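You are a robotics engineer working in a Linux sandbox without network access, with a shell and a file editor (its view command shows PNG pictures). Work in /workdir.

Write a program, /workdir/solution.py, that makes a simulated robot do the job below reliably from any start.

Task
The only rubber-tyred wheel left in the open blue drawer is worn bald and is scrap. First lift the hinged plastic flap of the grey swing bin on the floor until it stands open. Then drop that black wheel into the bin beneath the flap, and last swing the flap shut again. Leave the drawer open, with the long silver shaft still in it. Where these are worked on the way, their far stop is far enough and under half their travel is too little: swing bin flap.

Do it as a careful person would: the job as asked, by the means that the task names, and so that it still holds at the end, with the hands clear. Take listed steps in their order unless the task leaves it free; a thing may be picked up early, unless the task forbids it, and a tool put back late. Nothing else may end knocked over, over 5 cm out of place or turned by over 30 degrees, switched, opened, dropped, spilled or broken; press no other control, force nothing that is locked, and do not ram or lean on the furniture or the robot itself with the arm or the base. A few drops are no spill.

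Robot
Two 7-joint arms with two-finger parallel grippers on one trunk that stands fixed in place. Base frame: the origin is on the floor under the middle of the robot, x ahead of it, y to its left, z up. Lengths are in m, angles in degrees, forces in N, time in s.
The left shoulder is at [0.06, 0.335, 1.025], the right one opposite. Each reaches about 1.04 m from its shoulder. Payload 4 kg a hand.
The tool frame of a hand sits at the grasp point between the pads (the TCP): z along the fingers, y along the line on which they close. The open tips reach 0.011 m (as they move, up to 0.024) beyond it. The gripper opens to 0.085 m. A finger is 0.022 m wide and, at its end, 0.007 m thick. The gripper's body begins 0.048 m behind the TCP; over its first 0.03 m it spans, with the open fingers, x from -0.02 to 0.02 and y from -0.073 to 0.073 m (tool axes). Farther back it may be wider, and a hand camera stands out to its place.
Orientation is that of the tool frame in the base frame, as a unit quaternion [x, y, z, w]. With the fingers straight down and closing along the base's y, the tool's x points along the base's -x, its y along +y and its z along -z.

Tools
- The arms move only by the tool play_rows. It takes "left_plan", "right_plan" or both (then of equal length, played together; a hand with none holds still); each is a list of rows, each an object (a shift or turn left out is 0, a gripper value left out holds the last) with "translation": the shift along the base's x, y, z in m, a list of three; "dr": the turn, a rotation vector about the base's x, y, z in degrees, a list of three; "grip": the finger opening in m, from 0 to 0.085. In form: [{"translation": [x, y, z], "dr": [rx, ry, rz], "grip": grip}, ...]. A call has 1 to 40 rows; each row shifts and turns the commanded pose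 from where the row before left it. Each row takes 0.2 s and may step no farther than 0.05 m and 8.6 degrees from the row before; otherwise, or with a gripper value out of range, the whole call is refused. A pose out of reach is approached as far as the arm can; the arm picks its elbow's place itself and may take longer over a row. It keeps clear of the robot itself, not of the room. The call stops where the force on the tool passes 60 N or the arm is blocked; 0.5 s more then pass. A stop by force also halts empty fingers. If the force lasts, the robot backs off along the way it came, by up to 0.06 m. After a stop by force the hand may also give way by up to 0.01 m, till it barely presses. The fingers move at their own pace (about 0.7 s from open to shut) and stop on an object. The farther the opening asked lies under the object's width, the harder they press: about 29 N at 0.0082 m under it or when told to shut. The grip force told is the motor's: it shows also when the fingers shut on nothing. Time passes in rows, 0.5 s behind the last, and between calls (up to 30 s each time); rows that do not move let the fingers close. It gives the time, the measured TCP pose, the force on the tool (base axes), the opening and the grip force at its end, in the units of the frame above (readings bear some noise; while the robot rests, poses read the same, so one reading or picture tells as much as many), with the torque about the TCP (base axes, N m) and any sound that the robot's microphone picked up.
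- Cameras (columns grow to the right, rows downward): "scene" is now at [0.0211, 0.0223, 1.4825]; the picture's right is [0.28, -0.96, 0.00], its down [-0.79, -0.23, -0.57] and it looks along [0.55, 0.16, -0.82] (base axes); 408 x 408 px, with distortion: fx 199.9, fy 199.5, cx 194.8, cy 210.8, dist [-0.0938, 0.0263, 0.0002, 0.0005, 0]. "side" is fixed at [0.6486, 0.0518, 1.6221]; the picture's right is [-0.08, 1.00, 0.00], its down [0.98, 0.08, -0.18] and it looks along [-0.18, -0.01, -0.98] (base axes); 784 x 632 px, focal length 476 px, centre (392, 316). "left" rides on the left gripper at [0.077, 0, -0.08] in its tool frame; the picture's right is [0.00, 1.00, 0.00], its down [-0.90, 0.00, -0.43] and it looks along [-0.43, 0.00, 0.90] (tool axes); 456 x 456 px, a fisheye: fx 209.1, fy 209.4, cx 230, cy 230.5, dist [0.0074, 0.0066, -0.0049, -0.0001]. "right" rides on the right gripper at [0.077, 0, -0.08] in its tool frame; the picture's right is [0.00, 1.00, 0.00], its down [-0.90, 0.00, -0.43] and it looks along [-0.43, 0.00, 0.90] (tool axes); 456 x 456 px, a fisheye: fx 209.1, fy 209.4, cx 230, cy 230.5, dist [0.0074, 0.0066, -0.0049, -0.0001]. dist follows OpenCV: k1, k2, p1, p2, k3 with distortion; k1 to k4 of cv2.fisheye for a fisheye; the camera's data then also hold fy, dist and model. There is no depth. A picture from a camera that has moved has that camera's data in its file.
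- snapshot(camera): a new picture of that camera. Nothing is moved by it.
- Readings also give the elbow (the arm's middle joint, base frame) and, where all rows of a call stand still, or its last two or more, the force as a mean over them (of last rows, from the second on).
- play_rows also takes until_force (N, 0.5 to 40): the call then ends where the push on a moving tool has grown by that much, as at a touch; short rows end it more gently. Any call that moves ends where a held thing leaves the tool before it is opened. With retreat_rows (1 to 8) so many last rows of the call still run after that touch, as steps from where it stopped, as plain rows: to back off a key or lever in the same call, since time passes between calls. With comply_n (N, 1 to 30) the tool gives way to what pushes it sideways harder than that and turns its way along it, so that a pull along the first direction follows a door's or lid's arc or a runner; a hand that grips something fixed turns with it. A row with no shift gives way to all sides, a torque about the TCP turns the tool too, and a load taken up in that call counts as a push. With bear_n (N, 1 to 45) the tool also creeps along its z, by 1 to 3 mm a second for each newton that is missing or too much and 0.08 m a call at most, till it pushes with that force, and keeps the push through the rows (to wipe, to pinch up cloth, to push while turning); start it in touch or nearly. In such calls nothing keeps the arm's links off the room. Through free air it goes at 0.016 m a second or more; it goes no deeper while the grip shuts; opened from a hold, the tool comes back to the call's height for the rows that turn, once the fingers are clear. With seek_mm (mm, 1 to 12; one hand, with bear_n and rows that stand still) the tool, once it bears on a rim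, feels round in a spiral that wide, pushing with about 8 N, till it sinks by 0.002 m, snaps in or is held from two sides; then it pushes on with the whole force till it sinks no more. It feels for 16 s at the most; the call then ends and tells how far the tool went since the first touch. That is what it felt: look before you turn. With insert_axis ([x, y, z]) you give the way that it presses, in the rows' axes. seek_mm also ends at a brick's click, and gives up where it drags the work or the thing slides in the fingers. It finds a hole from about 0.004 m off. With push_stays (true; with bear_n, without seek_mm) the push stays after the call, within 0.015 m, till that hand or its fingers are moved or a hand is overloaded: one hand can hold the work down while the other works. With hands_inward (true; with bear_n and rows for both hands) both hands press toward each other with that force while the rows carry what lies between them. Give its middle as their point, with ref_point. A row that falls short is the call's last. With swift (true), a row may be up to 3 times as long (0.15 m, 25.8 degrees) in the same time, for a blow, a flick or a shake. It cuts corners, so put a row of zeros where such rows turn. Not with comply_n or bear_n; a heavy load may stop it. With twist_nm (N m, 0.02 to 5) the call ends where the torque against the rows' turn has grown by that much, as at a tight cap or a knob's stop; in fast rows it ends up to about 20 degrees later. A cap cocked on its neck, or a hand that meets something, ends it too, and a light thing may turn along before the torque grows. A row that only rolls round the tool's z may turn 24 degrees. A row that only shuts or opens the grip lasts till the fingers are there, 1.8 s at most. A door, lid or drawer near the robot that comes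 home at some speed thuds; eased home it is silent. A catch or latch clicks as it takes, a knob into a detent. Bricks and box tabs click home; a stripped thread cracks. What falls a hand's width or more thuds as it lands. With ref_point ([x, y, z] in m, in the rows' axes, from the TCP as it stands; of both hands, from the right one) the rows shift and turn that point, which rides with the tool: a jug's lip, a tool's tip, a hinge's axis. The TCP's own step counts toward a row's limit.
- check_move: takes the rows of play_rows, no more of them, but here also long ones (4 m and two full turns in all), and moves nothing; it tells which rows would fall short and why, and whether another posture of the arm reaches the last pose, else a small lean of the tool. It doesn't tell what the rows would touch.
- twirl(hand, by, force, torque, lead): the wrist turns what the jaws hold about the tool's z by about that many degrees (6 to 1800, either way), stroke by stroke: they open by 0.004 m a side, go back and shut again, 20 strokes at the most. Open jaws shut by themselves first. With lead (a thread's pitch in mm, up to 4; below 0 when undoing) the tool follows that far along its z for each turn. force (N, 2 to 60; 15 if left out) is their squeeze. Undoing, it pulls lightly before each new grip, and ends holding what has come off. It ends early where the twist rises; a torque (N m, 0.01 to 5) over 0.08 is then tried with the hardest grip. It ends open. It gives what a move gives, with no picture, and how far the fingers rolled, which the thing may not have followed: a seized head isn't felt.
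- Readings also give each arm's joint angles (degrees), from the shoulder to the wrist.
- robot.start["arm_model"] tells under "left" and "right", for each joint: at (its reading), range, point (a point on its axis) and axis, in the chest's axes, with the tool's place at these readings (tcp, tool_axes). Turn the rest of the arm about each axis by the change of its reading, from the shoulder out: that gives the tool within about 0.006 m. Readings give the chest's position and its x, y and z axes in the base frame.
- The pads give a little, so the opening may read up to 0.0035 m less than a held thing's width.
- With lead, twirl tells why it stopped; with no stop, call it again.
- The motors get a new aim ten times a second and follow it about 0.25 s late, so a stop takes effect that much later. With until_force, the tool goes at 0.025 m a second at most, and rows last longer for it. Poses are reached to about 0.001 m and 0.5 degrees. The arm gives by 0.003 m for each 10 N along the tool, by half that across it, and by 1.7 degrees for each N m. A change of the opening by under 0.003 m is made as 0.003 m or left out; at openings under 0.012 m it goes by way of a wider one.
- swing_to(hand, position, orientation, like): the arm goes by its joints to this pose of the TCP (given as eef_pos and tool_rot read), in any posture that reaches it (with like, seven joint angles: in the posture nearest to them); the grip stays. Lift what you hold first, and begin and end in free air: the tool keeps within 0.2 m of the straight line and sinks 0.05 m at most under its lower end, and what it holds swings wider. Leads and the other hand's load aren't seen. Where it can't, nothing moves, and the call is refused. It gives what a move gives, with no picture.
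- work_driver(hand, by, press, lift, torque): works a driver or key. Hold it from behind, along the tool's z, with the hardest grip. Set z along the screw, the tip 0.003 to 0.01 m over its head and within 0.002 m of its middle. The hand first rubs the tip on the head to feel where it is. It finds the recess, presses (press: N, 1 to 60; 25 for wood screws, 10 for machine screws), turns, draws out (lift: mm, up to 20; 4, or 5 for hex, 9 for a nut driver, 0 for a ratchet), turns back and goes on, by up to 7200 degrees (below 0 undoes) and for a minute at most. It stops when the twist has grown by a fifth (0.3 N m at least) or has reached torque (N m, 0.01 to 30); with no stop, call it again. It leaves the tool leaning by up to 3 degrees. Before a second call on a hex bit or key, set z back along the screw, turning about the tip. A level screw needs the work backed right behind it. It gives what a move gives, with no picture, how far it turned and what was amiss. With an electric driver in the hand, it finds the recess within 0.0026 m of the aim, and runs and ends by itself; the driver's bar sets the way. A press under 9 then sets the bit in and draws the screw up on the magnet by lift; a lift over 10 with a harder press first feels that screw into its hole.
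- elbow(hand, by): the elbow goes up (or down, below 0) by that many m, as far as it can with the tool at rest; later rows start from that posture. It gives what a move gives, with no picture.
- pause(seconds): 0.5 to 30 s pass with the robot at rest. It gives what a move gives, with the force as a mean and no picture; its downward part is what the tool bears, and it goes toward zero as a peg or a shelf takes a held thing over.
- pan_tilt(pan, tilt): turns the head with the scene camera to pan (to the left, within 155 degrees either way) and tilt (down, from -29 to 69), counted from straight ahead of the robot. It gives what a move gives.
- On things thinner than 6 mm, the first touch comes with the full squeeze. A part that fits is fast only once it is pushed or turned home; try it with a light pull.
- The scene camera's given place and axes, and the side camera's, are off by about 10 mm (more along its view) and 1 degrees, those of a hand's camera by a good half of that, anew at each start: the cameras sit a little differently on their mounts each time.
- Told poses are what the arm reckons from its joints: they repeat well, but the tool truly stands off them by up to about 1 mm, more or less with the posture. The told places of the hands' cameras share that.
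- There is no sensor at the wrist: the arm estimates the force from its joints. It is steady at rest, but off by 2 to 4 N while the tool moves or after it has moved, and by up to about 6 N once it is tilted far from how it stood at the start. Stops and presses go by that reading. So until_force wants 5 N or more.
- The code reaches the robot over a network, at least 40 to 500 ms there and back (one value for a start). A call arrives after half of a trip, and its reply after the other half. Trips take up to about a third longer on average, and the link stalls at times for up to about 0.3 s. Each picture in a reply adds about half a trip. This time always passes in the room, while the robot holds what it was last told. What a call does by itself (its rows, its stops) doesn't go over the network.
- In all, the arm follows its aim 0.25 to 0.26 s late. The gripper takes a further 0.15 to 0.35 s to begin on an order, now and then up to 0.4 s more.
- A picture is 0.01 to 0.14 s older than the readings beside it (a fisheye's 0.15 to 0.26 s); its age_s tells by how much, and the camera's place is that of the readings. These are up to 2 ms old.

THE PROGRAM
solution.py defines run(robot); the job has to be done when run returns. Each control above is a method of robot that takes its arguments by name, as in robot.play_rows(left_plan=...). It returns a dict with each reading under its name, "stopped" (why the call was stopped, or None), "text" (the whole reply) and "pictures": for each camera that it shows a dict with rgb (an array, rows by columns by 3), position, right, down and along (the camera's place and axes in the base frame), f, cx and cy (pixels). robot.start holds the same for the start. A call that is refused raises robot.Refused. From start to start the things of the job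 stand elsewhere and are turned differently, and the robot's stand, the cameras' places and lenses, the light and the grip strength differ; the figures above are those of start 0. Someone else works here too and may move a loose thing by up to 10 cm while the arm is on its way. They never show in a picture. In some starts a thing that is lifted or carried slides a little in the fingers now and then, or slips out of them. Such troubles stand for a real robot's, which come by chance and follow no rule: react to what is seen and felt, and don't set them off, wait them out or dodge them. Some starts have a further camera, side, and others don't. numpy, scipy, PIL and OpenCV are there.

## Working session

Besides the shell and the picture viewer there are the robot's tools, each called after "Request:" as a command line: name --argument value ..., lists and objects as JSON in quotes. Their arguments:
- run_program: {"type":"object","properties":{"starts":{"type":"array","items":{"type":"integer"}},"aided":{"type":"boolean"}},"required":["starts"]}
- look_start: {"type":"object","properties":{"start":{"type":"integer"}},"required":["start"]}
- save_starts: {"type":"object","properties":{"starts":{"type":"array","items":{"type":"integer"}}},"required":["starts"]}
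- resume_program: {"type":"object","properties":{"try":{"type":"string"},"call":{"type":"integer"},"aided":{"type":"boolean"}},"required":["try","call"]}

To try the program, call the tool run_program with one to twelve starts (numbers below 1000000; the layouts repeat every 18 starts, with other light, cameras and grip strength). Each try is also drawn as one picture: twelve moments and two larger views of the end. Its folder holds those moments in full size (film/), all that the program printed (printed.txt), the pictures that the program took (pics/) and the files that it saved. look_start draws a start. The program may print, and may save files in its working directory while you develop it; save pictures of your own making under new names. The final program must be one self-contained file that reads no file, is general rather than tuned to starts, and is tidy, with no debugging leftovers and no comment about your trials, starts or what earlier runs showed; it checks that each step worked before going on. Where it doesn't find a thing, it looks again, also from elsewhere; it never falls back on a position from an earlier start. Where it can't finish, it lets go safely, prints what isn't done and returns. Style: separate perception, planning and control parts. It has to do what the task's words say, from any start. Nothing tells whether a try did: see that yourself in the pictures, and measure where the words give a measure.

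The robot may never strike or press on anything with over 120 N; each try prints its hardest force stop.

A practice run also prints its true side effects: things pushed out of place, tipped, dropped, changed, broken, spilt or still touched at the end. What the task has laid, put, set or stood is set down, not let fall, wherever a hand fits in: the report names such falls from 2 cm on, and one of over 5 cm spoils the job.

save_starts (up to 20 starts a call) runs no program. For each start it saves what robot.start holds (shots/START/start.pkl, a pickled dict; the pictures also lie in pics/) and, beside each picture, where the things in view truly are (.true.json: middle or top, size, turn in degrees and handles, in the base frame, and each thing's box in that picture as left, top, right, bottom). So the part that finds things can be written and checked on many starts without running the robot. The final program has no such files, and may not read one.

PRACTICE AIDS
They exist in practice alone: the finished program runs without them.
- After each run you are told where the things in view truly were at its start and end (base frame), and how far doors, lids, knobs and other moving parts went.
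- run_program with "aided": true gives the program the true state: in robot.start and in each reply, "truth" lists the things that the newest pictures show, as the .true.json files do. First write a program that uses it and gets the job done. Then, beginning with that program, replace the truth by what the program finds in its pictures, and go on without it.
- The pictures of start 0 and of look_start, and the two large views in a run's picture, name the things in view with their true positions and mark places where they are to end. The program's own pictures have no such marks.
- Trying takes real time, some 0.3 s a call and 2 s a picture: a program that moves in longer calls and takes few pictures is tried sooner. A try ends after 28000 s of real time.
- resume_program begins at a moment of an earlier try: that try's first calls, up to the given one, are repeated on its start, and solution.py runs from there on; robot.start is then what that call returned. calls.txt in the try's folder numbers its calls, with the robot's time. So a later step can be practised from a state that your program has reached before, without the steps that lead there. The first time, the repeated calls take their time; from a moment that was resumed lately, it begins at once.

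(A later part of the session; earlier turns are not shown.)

View /workdir/my/a.png

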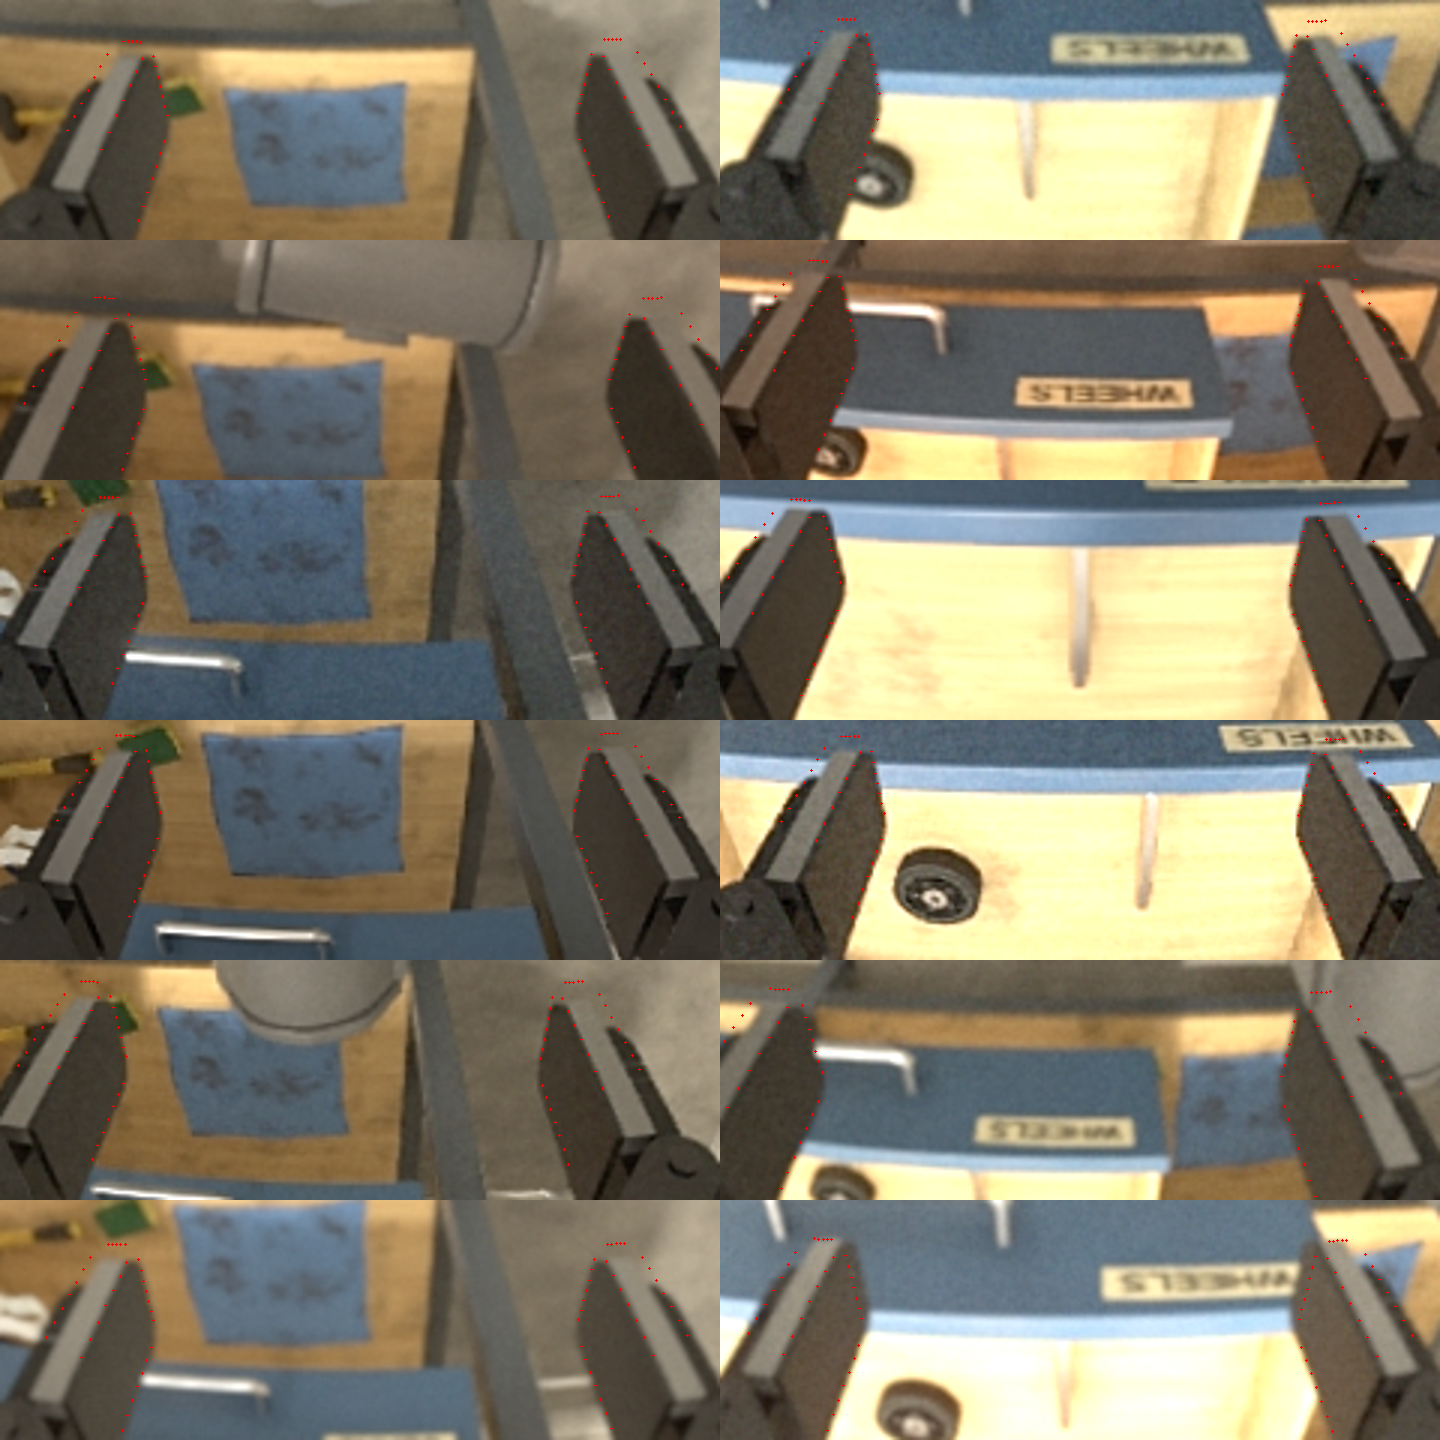

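```bash
cd /workdir; ls; cat build.sh; wc -l parts/*; cat parts/0_head.py parts/1_shapes.py
```

```text
build.sh
dbg16.py
dev.py
feas.py
lib.py
my
parts
percep1.py
pics
runs
shapefit.py
shots
solution.py
start0
util.txt
#!/bin/sh
cd /workdir; cat parts/[0-9]_*.py > ${1:-solution.py}
   63 parts/0_head.py
  149 parts/1_shapes.py
  357 parts/2_perception.py
  302 parts/3_planning.py
  871 total
"""Throws the bald wheel from the open drawer into the swing bin.

The flap is lifted by its tab, the wheel is carried over and dropped in, and the flap is pushed shut.
Parts: shapes of the things, perception, planning, control, and the job that ties them together.
Lengths are in m and angles in radians, unless a name says otherwise.
"""
from dataclasses import dataclass, field, replace
from itertools import product

import cv2
import numpy as np
from scipy.ndimage import map_coordinates
from scipy.optimize import least_squares
from scipy.spatial.transform import Rotation

HANDS = ("left", "right")
EX, EY, UP = np.eye(3)
DEG = np.pi / 180


class Failure(Exception):
    """A step that could not be done."""


def unit(v):
    v = np.asarray(v, float)
    return v / np.maximum(np.linalg.norm(v, axis=-1, keepdims=True), 1e-12)


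def vectors(x, y, z):
    return np.stack(np.broadcast_arrays(x, y, z), -1).astype(float)


def turn(axis, angle):
    """Rotation matrices about one unit axis, for any array of angles."""
    skew = np.cross(np.eye(3), axis)
    angle = np.asarray(angle, float)[..., None, None]
    return np.eye(3) + np.sin(angle) * skew + (1 - np.cos(angle)) * (skew @ skew)


def apply(rot, v):
    return (rot @ np.asarray(v, float)[..., None])[..., 0]


def rotation_between(start, goal):
    """Rotation vectors, in base axes, that take the frames `start` to the frames `goal`."""
    step = goal @ np.swapaxes(start, -1, -2)
    vector = Rotation.from_matrix(step.reshape(-1, 3, 3)).as_rotvec()
    return vector.reshape(step.shape[:-1])


def tool_frame(along, closing):
    """Tool axes for fingers that point `along` and close as nearly as they can along `closing`."""
    z = unit(along)
    y = unit(closing - z * np.sum(closing * z, -1, keepdims=True))
    return np.stack([np.cross(y, z), y, z], -1)


def box_distance(points, low, high):
    beyond = np.maximum(np.asarray(low) - points, points - np.asarray(high))
    return np.linalg.norm(np.maximum(beyond, 0), axis=-1) + np.minimum(beyond.max(-1), 0)


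# ======================================================================================================================
# Shapes
# ======================================================================================================================

WHEEL_RADIUS, WHEEL_WIDTH = 0.035, 0.027
FULL_OPENING = 0.085
PAD_HALF_WIDTH = 0.011


@dataclass(frozen=True)
class Placed:
    """A thing that stands upright, with a frame of its own on the floor."""
    x: float
    y: float
    yaw: float

    @property
    def axes(self):
        return turn(UP, self.yaw)

    def to_base(self, points):
        return np.asarray(points, float) @ self.axes.T + [self.x, self.y, 0]

    def to_own(self, points):
        return (np.asarray(points, float) - [self.x, self.y, 0]) @ self.axes


@dataclass(frozen=True)
class Bin(Placed):
    """The swing bin. Its x runs along the hinge and its tab is on the -y side; `angle` is how far the flap is up."""
    angle: float = 0.0

    HINGE = np.array([0, 0, 0.484])
    TRAVEL = 62 * DEG
    FLAP_END, FLAP_EDGE = 0.1315, 0.1093
    ARCH_IN, ARCH_OUT, ARCH_FOOT = 0.1352, 0.156, 0.107
    RIM_OUT, RIM_HEIGHT = 0.1277, 0.398
    TAB_ROOT = np.array([0, -0.083, 0.4457])
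    TAB_OUT = np.array([0, -0.799, 0.602])
    TAB_FACE = np.array([0, 0.602, 0.799])
    TAB_END, TAB_LENGTH = 0.037, 0.0186
    SLOT_MIDDLE = 0.061

    @staticmethod
    def flap_profile(y):
        """Height and slope of the shut flap's outer face."""
        return 0.4897 - 4.76 * y ** 2 - 234 * y ** 4, -9.52 * y - 936 * y ** 3

    @staticmethod
    def arch_profile(y):
        return 0.4949 - 3.72 * y ** 2 - 290 * y ** 4, -7.44 * y - 1160 * y ** 3

    @classmethod
    def swung(cls, points, angle):
        """Where points of the shut flap are once it is up by `angle`."""
        return apply(turn(EX, -np.asarray(angle)), points - cls.HINGE) + cls.HINGE

    @staticmethod
    def _above(profile, y, z, edge):
        """Distance from a vault, below 0 inside of it."""
        foot = np.clip(y, -edge, edge)
        for _ in range(3):
            height, slope = profile(foot)
            foot = np.clip(foot + 0.6 * (y - foot + (z - height) * slope) / (1 + slope ** 2), -edge, edge)
        height, slope = profile(foot)
        return np.hypot(y - foot, z - height) * np.where((z < height - slope * (foot - y)) & (abs(y) < edge), -1, 1)

    def distance(self, points, angle=None, with_tab=True):
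        """Distance of base-frame points from the bin, its flap and, if wanted, the tab."""
        own = self.to_own(points)
        x, y, z = abs(own[..., 0]), own[..., 1], own[..., 2]
        side = vectors(x, abs(y), z)
        walls = box_distance(side, [0, self.FLAP_EDGE, 0], [0.16, 0.13, self.RIM_HEIGHT + 0.004])
        inside = box_distance(side, [0, 0, 0], [0.16, 0.13, 0.33])
        arches = np.maximum(self._above(self.arch_profile, y, np.maximum(z, 0.42), 0.116),
                            np.maximum(self.ARCH_IN - x, x - 0.16))
        shut = self.swung(own, -np.asarray(self.angle if angle is None else angle))
        flap = np.hypot(self._above(self.flap_profile, shut[..., 1], shut[..., 2], self.FLAP_EDGE),
                        np.maximum(x - self.FLAP_END, 0))
        parts = [walls, inside, arches, flap]
        if with_tab:
            on_tab = (shut - self.TAB_ROOT) @ np.column_stack([EX, self.TAB_OUT, self.TAB_FACE])
            parts.append(box_distance(on_tab, [-self.TAB_END, 0, -0.002], [self.TAB_END, self.TAB_LENGTH, 0.002]))
        return np.minimum.reduce(parts)

    def blocks(self, points):
        """Whether base-frame points lie in the material of the bin or just under the flap's face."""
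        own = self.to_own(points)
        x, y, z = abs(own[..., 0]), abs(own[..., 1]), own[..., 2]
        shut = self.swung(own, -self.angle)
        under = self.flap_profile(shut[..., 1])[0] - shut[..., 2]
        flap = (x < self.FLAP_END - 0.001) & (abs(shut[..., 1]) < self.FLAP_EDGE) & (under > 0.001) & (under < 0.015)
        arches = (x > self.ARCH_IN + 0.001) & (x < self.ARCH_OUT) & (z < self.arch_profile(y)[0] - 0.001)
        return flap | arches | ((x < self.ARCH_OUT) & (y < self.RIM_OUT - 0.002) & (z < self.RIM_HEIGHT - 0.003))


@dataclass(frozen=True)
class Drawer(Placed):
    """The open drawer with the bench behind it. Its origin is under the middle of its front; x runs inward."""
    pulled_out: float = 0.275

    FLOOR, TOP, BENCH_TOP = 0.689, 0.783, 0.85
    FRONT_THICKNESS, FRONT_HALF, INNER_HALF, OUTER_HALF = 0.018, 0.255, 0.233, 0.245

    def distance(self, points):
        """Distance of base-frame points from the drawer's front, handle, sides and floor, and from the bench."""
        own = self.to_own(points)
        own[..., 1] = abs(own[..., 1])
        edge = self.pulled_out
        boxes = [([0, 0, 0.66], [self.FRONT_THICKNESS, self.FRONT_HALF, self.TOP]),
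                 ([-0.045, 0, 0.714], [0, 0.08, 0.734]),
                 ([0, self.INNER_HALF, 0.675], [1, self.OUTER_HALF, self.TOP - 0.004]),
                 ([0, 0, 0.675], [1, self.OUTER_HALF, self.FLOOR]),
                 ([edge, 0, 0.815], [2, 2, self.BENCH_TOP]),
                 ([edge - 0.018, 0.4, 0.71], [2, 2, 0.735]),
                 ([edge + 0.025, 0, 0], [2, 2, self.BENCH_TOP]),
                 ([edge + 0.12, 0, 0], [2, 2, 1.05])]
        return np.minimum.reduce([box_distance(own, low, high) for low, high in boxes])

    def blocks(self, points):
        return self.distance(points) < -0.001


def tip_reach(opening):
    """How far the fingertips stand beyond the TCP: they swing forward on their links as they close."""
    return np.sqrt(0.057 ** 2 - (opening / 2 - 0.006) ** 2) - 0.0328


def hand_spheres(opening):
    """The hand as spheres (x, y, z, radius) in the tool frame; the first FINGER_SPHERES are the fingers."""
    tip, gap, share = tip_reach(opening), opening / 2, opening / FULL_OPENING
    spheres = [(x, side * (gap + 0.0035), tip - back, 0.0037)
               for side, x, back in product((-1, 1), (-0.008, 0.008), (0.003, 0.013, 0.024))]
    spheres += [(0, side * (gap + 0.008), tip - back, 0.007) for side, back in product((-1, 1), (0.013, 0.026))]
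    for side in (-1, 1):
        spheres += [(x, side * (gap + 0.011), tip - 0.045, 0.012) for x in (-0.007, 0.007)]
        spheres += [(0, side * (0.035 + 0.03 * share), -0.043, 0.016),
                    (0, side * (0.052 + 0.011 * share), -0.063 - 0.02 * share, 0.016),
                    (0, side * 0.02, -0.072, 0.025),
                    (-0.042, side * 0.008, -0.096, 0.019), (-0.042, side * 0.008, -0.115, 0.019),
                    (0.056, side * 0.03, -0.158, 0.022)]
    spheres += [(0.087, 0, -0.102, 0.022), (0.055, 0, -0.12, 0.015), (0.056, 0, -0.158, 0.022)]
    spheres += [(0, 0, -back, 0.042) for back in (0.128, 0.16, 0.195, 0.23, 0.265)]
    return np.array(spheres)


FINGER_SPHERES = 16
```

```bash
cd /workdir; cat parts/2_perception.py
```

```text
# ======================================================================================================================
# Perception
# ======================================================================================================================

CELL = 0.005                                    # grid of the views from above
WORKSPACE = ((0.1, 1.15), (-0.95, 0.95))        # x and y range in which things are looked for


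class View:
    """One picture with its camera. A hand's picture also knows the tool's pose and what the hand hides."""

    def __init__(self, name, picture, tool=None, opening=FULL_OPENING):
        self.name, self.picture, self.tool, self.opening = name, picture, tool, opening
        self.position = np.array(picture["position"], float)
        self.axes = np.column_stack([picture["right"], picture["down"], picture["along"]])
        self.focal = np.array([picture["f"], picture.get("fy", picture["f"])])
        self.centre = np.array([picture["cx"], picture["cy"]])
        rgb = cv2.GaussianBlur(picture["rgb"].astype(np.float32), (0, 0), 0.7)
        self.light = np.log(rgb.mean(2) + 8)
        self.warmth = np.log((rgb[..., 0] + 12) / (rgb[..., 2] + 12))
        self.free = np.zeros(self.light.shape, np.uint8)
        self.free[3:-3, 3:-3] = 1
        if picture.get("model") == "fisheye":
            rows, columns = np.indices(self.light.shape)
            self.free[np.hypot(columns - self.centre[0], rows - self.centre[1]) > 0.475 * len(rows)] = 0
        self.inside = self.free.copy()
        self.hide_hand()

    def moved(self, offset):
        """The camera's place and axes after a shift and a small turn in its own axes."""
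        return self.position + self.axes @ offset[:3], self.axes @ Rotation.from_rotvec(offset[3:]).as_matrix()

    def remount(self, offset):
        self.position, self.axes = self.moved(offset)
        self.hide_hand()

    def hide_hand(self):
        if self.tool is None:
            return
        self.free = self.inside.copy()
        spheres = hand_spheres(self.opening)
        spheres = spheres[(spheres[:, 2] > -0.09) & (spheres[:, 0] < 0.03)]
        centres = placed_spheres(*self.tool, spheres)
        radii = self.focal[0] * (spheres[:, 3] + 0.005) / np.linalg.norm(centres - self.position, axis=1)
        for pixel, radius in zip(self.project(centres), radii):
            cv2.circle(self.free, (int(pixel[0]), int(pixel[1])), int(1.1 * radius), 0, -1)

    def project(self, points, offset=None):
        position, axes = (self.position, self.axes) if offset is None else self.moved(offset)
        own = (points - position) @ axes
        flat, depth = own[..., :2], own[..., 2:]
        model, k = self.picture.get("model"), self.picture.get("dist")
        if model == "fisheye":
            radius = np.maximum(np.linalg.norm(flat, axis=-1, keepdims=True), 1e-9)
            angle = np.minimum(np.arctan2(radius, depth), 1.5)
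            flat = flat / radius * angle * np.polyval([k[3], k[2], k[1], k[0], 1], angle ** 2)
        else:
            flat = flat / np.maximum(depth, 1e-3)
            if model == "radial":
                square = np.minimum(np.sum(flat ** 2, -1, keepdims=True), 4)
                flat = flat * np.polyval([k[4], k[1], k[0], 1], square)
        return self.centre + self.focal * flat

    def read(self, image, pixels):
        return map_coordinates(image, [pixels[..., 1], pixels[..., 0]], order=1, mode="constant")

    def shows(self, points):
        return self.read(self.free.astype(np.float32), self.project(points)) > 0.99

    def lay_out(self, points):
        """Light, warmth and validity at a grid of points."""
        pixels = self.project(points).astype(np.float32)
        light, warmth, free = (cv2.remap(image, pixels[..., 0], pixels[..., 1], cv2.INTER_LINEAR)
                               for image in (self.light, self.warmth, self.free.astype(np.float32)))
        return light, warmth, free > 0.99


@dataclass
class Edges:
    """Points on a thing's edges with the edges' directions. `darker` points to an edge's dark side, or is zero."""
    points: np.ndarray
    along: np.ndarray
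    darker: np.ndarray

    @classmethod
    def of(cls, curves):
        """From (points, darker) pairs, one for each curve."""
        return cls(np.vstack([points for points, _ in curves]),
                   np.vstack([unit(np.gradient(points, axis=0)) for points, _ in curves]),
                   np.vstack([np.zeros_like(points) + darker for points, darker in curves]))

    def placed(self, position, rot):
        return Edges(self.points @ rot.T + position, self.along @ rot.T, self.darker @ rot.T)

    def __getitem__(self, chosen):
        return Edges(self.points[chosen], self.along[chosen], self.darker[chosen])


def finger_edges(opening):
    """The pads' edges as the hand's own camera sees them, in the tool frame."""
    tip, gap, share = tip_reach(opening), opening / 2, np.linspace(0.15, 0.85, 7)
    near, curves = PAD_HALF_WIDTH, []
    for side in (-1, 1):
        curves += [(vectors(near, side * gap, tip - 0.034 * share), -side * EY),
                   (vectors(-near, side * gap, tip - 0.03 * share), 0),
                   (vectors(near * (1 - 2 * share), side * gap, tip), 0),
                   (vectors(near, side * (gap + 0.0075 * share[1:-1]), tip), 0),
                   (vectors(near, side * (gap + 0.0075), tip - 0.03 * share), 0)]
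    return Edges.of(curves)


def flap_edges(bin_):
    across, along = np.linspace(-0.102, 0.102, 19), np.linspace(-0.115, 0.115, 13)
    curves = []
    for side in (-1, 1):
        curves += [(vectors(side * Bin.FLAP_END, across, Bin.flap_profile(across)[0]),
                    side * EX * (bin_.angle < 3 * DEG)),
                   (vectors(along, side * Bin.FLAP_EDGE, Bin.flap_profile(Bin.FLAP_EDGE)[0]), 0)]
    edges = Edges.of(curves).placed(-Bin.HINGE, np.eye(3)).placed(Bin.HINGE, turn(EX, -bin_.angle))
    return edges.placed([bin_.x, bin_.y, 0], bin_.axes)


def bin_edges(bin_):
    across, along = np.linspace(-0.1, 0.1, 19), np.linspace(-0.1, 0.1, 13)
    curves = []
    for side in (-1, 1):
        curves += [(vectors(side * Bin.ARCH_IN, across, Bin.arch_profile(across)[0]), -side * EX),
                   (vectors(side * Bin.ARCH_OUT, across[3:-3], Bin.arch_profile(across[3:-3])[0]), 0),
                   (vectors(along, side * Bin.RIM_OUT, Bin.RIM_HEIGHT), 0)]
    hood, flap = Edges.of(curves).placed([bin_.x, bin_.y, 0], bin_.axes), flap_edges(bin_)
    return Edges(*(np.vstack(pair) for pair in zip(vars(hood).values(), vars(flap).values())))


def drawer_edges(drawer):
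    across, inward = np.linspace(-0.22, 0.22, 21), np.linspace(0.03, 0.24, 15)
    curves = [(vectors(0, across, Drawer.TOP), 0), (vectors(Drawer.FRONT_THICKNESS, across, Drawer.TOP), 0),
              (vectors(drawer.pulled_out, across, Drawer.BENCH_TOP), 0)]
    curves += [(vectors(inward, side * half, Drawer.TOP - 0.005), 0)
               for side, half in product((-1, 1), (Drawer.INNER_HALF, Drawer.OUTER_HALF))]
    return Edges.of(curves).placed([drawer.x, drawer.y, 0], drawer.axes)


def in_sight(eye, points, *things):
    """Whether the lines from `points` to `eye` pass all the things."""
    length = np.linalg.norm(eye - points, axis=-1, keepdims=True)
    steps = np.minimum(np.r_[0.005:0.15:0.004, 0.15:0.6:0.012], length)
    line = points[..., None, :] + steps[..., None] * unit(eye - points)[..., None, :]
    clear = np.ones(line.shape[:-2], bool)
    for thing in filter(None, things):
        clear &= ~thing.blocks(line).any(-1)
    return clear


def edge_profiles(view, edges, reach, offset=None):
    """The picture's contrast across each edge, at shifts of up to `reach` pixels from where the edge should be."""
    pixels = view.project(edges.points, offset)
    along = unit(view.project(edges.points + 0.001 * edges.along, offset) - pixels)
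    normal = along[:, ::-1] * [-1, 1]
    shifts = np.arange(-reach - 0.5, reach + 0.51, 0.25)
    band = (pixels[:, None, None] + shifts[:, None, None] * normal[:, None, None]
            + np.arange(-2, 3)[:, None] * along[:, None, None])
    light, warmth = (view.read(image, band).mean(2) for image in (view.light, view.warmth))
    light, warmth = light[:, 4:] - light[:, :-4], warmth[:, 4:] - warmth[:, :-4]
    dark_side = np.sum((view.project(edges.points + 0.001 * edges.darker, offset) - pixels) * normal, 1)
    contrast = np.where(abs(dark_side)[:, None] > 0.05, -np.sign(dark_side)[:, None] * light, np.hypot(light, warmth))
    return pixels, normal, shifts[2:-2], contrast


def match_edges(view, edges, reach, offset=None):
    """The nearest clear edge in the picture for each model point: pixels, normals, and whether there is one."""
    pixels, normal, shifts, contrast = edge_profiles(view, edges, reach, offset)
    peak = (contrast >= np.roll(contrast, 1, 1)) & (contrast > np.roll(contrast, -1, 1)) & (contrast > 0.02)
    peak[:, [0, -1]] = False
    merit = peak * np.sqrt(abs(contrast)) * np.exp(-(shifts / reach) ** 2)
    return pixels + shifts[merit.argmax(1), None] * normal, normal, peak.any(1)


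def edge_support(view, edges, offset=None):
    """For each model point, from 0 to 1: how clearly the picture has an edge just there."""
    contrast = np.maximum(edge_profiles(view, edges, 1.0, offset)[3].max(1), 0)
    return contrast ** 2 / (contrast ** 2 + 0.04 ** 2)


class Tracker:
    """Keeps one joint estimate of the bin, the drawer, and how the hands' cameras really sit on their mounts.

    Each picture refines it by drawing the projected edges of a model onto the edges that the picture shows.
    """
    SLOTS = {"bin": slice(0, 4), "drawer": slice(4, 8), "left": slice(8, 14), "right": slice(14, 20)}
    MODELS = {"bin": (Bin, bin_edges), "drawer": (Drawer, drawer_edges)}
    MOUNT_SPREAD = np.array([0.005] * 3 + [0.6 * DEG] * 3)
    PICTURE_SPREAD = np.array([0.0006] * 3 + [0.15 * DEG] * 3)

    def __init__(self):
        self.mean = np.zeros(20)
        self.covariance = np.diag(np.r_[np.ones(8), self.MOUNT_SPREAD, self.MOUNT_SPREAD] ** 2)
        self.known = set()

    def __getitem__(self, name):
        return self.MODELS[name][0](*self.mean[self.SLOTS[name]]) if name in self.known else None

    def mount(self, hand):
        return self.mean[self.SLOTS[hand]].copy()

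    def assume(self, name, thing, spread):
        """Starts the estimate of a thing afresh."""
        slot = self.SLOTS[name]
        self.mean[slot] = list(vars(thing).values())
        self.covariance[slot] = self.covariance[:, slot] = 0
        self.covariance[slot, slot] = np.diag(np.square(spread))
        self.known.add(name)

    def calibrate(self, view):
        """Finds the camera's mount from the open fingers in its picture."""
        edges = finger_edges(view.opening).placed(*view.tool)
        slot, guess = self.SLOTS[view.name], np.zeros(6)
        pixel_steps = np.column_stack(grid(*[np.arange(-0.012, 0.0121, 0.001)] * 2, np.arange(-0.012, 0.0121, 0.003)))
        guess[:3] = max(pixel_steps, key=lambda step: self._finger_score(view, edges, step))
        self.mean[slot] = guess
        self.covariance[slot] = self.covariance[:, slot] = 0
        self.covariance[slot, slot] = np.diag(self.MOUNT_SPREAD ** 2)
        view.remount(guess)
        return self._fit(view, lambda mean: edges, lambda mean: np.ones(len(edges.points), bool), 4, 0.5)

    @staticmethod
    def _finger_score(view, edges, step):
        offset = np.r_[step, 0, 0, 0]
        pixels = view.project(edges.points, offset)
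        normal = unit(view.project(edges.points + 0.001 * edges.along, offset) - pixels)[:, ::-1] * [-1, 1]
        contrast = abs(view.read(view.light, pixels + 1.5 * normal) - view.read(view.light, pixels - 1.5 * normal))
        return np.sum(contrast / (contrast + 0.15))

    def seen(self, view, edges, name, thing):
        other = self["drawer"] if name == "bin" else None
        return view.shows(edges.points) & in_sight(view.position, edges.points, thing, other)

    def refine(self, name, view, reach=6, needed=0.55):
        """Fits a thing to a hand's picture. Returns whether it fits; only then is the estimate changed."""
        kind, edges_of = self.MODELS[name]

        def edges_at(mean):
            return edges_of(kind(*mean[self.SLOTS[name]]))

        return self._fit(view, edges_at,
                         lambda mean: self.seen(view, edges_at(mean), name, kind(*mean[self.SLOTS[name]])),
                         reach, needed)

    def _fit(self, view, edges_at, seen_at, reach, needed):
        """Iterated Kalman update with robust weights; six more unknowns take up this one picture's own error."""
        slot, start = self.SLOTS[view.name], np.r_[self.mean, np.zeros(6)]
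        prior = np.zeros((26, 26))
        prior[:20, :20], prior[20:, 20:] = np.linalg.inv(self.covariance), np.diag(self.PICTURE_SPREAD ** -2.0)

        def offset(state):
            return state[slot] - start[slot] + state[20:]

        state, seen = start.copy(), None
        for done, radius in enumerate(np.geomspace(reach, 2, 9)):
            seen = seen_at(state) if done % 4 == 0 else seen
            if seen.sum() < 30:
                return False
            found, normal, matched = match_edges(view, edges_at(state)[seen], radius, offset(state))

            def misfit(trial):
                return np.sum((view.project(edges_at(trial).points[seen], offset(trial)) - found) * normal, 1)

            error = misfit(state)
            slopes = np.column_stack([(misfit(state + 1e-6 * step) - error) / 1e-6 for step in np.eye(26)])
            change = np.zeros(26)
            for _ in range(4):
                weight = 0.7 * matched / (1 + ((error + slopes @ change) / (0.3 * radius)) ** 2)
                information = prior + slopes.T @ (weight[:, None] * slopes)
                change = -np.linalg.solve(information, slopes.T @ (weight * error) + prior @ (state - start))
            state = state + change
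        self.agreement = np.mean(matched & (abs(error + slopes @ change) < 1.0))
        if self.agreement < needed:
            return False
        self.mean, self.covariance = state[:20], np.linalg.inv(information)[:20, :20]
        view.remount(state[slot] - start[slot])
        return True


def floor_grid(area):
    (x0, x1), (y0, y1) = area
    return np.meshgrid(np.arange(x0, x1, CELL), np.arange(y0, y1, CELL), indexing="ij")


def best_places(scores, xs, ys, yaws, count):
    """The highest peaks of a (yaw, x, y) score array that lie apart, as (x, y, yaw, score)."""
    flat, places = scores.max(0), []
    for _ in range(count):
        i, j = np.unravel_index(flat.argmax(), flat.shape)
        places.append((xs[i, j], ys[i, j], yaws[scores[:, i, j].argmax()], flat[i, j]))
        flat = np.where(np.hypot(xs - xs[i, j], ys - ys[i, j]) < 0.03, -np.inf, flat)
    return places


def floor_warmth(view):
    """The camera's colour cast, taken from the greyish parts of its picture."""
    warmth = view.warmth[view.free > 0]
    return np.median(warmth[abs(warmth - np.median(warmth)) < 0.25])


def search_drawer(views):
    """Rough places of the open drawer: a wooden tray behind a blue front, with no wood beside it."""
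    xs, ys = floor_grid(WORKSPACE)
    wood, blue = np.zeros((2,) + xs.shape, np.float32)
    for view in views:
        _, warmth, free = view.lay_out(vectors(xs, ys, Drawer.TOP))
        warmth = warmth - floor_warmth(view)
        wood += free * np.clip((warmth - 0.15) / 0.1, -1, 1) / len(views)
        blue += free * np.clip((-warmth - 0.15) / 0.15, 0, 1) / len(views)
    yaws = np.radians(np.arange(-30, 31, 3))
    around = vectors(*floor_grid([(-0.4, 0.4001)] * 2), 0)
    scores = []
    for yaw in yaws:
        own = around @ turn(UP, yaw)
        x, y = own[..., 0], abs(own[..., 1])
        front = (x > -0.002) & (x < Drawer.FRONT_THICKNESS) & (y < Drawer.FRONT_HALF)
        tray = (x > Drawer.FRONT_THICKNESS) & (x < 0.16) & (y < Drawer.OUTER_HALF)
        margin = (x > -0.03) & (x < 0.16) & (y < Drawer.OUTER_HALF + 0.05) & ~tray
        scores.append(cv2.filter2D(wood, -1, (tray / tray.sum() - margin / margin.sum()) / 2,
                                   borderType=cv2.BORDER_CONSTANT)
                      + cv2.filter2D(blue, -1, front / front.sum() / 2, borderType=cv2.BORDER_CONSTANT))
    return [(Drawer(x, y, yaw), score) for x, y, yaw, score in best_places(np.array(scores), xs, ys, yaws, 2)]


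def search_bin(views, area=WORKSPACE, angle=0.0, count=4):
    """Rough places of the bin: where a grey patch has edges that run like those of its hood and flap."""
    xs, ys = floor_grid([(low - 0.2, high + 0.2) for low, high in area])
    shape = Bin(0, 0, 0, angle)
    edges = bin_edges(shape)
    edges = edges[in_sight(3 * UP, edges.points, shape) & (abs(edges.along[:, 2]) < 0.75)]
    levels, level_of = np.unique(np.round(edges.points[:, 2] / 0.015), return_inverse=True)
    fields = np.zeros((len(levels),) + xs.shape, np.complex64)
    coloured = np.zeros(xs.shape, np.float32)
    for view in views:
        for field_, level in zip(fields, levels):
            light, warmth, free = view.lay_out(vectors(xs, ys, 0.015 * level))
            free = cv2.erode(free.astype(np.uint8), np.ones((3, 3)))
            slope = (cv2.Sobel(light, -1, 0, 1) + 1j * cv2.Sobel(light, -1, 1, 0)) / 8
            runs = free * slope ** 2 / (abs(slope) ** 2 + 0.025 ** 2) / len(views)
            field_ += cv2.GaussianBlur(runs.real, (0, 0), 1) + 1j * cv2.GaussianBlur(runs.imag, (0, 0), 1)
        coloured += free * np.clip(abs(warmth - floor_warmth(view)) / 0.2 - 1, 0, 1) / len(views)
    yaws = np.radians(np.arange(0, 360 if angle else 180, 4))
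    edge = round(0.2 / CELL)
    inner = (slice(edge, -edge),) * 2
    scores = np.zeros((len(yaws),) + xs[inner].shape, np.float32)
    for score, yaw in zip(scores, yaws):
        turned = edges.placed(0, turn(UP, yaw))
        expected = np.conj(-(turned.along[:, 0] + 1j * turned.along[:, 1]) ** 2).astype(np.complex64)
        for (i, j), level, direction in zip(np.round(turned.points[:, :2] / CELL).astype(int), level_of, expected):
            score += (fields[level, edge + i:i - edge, edge + j:j - edge] * direction).real
    scores = scores / len(edges.points) - 0.3 * cv2.blur(coloured, (36, 36))[inner]
    return [(Bin(x, y, yaw, angle), score) for x, y, yaw, score in best_places(scores, xs[inner], ys[inner], yaws, count)]
```

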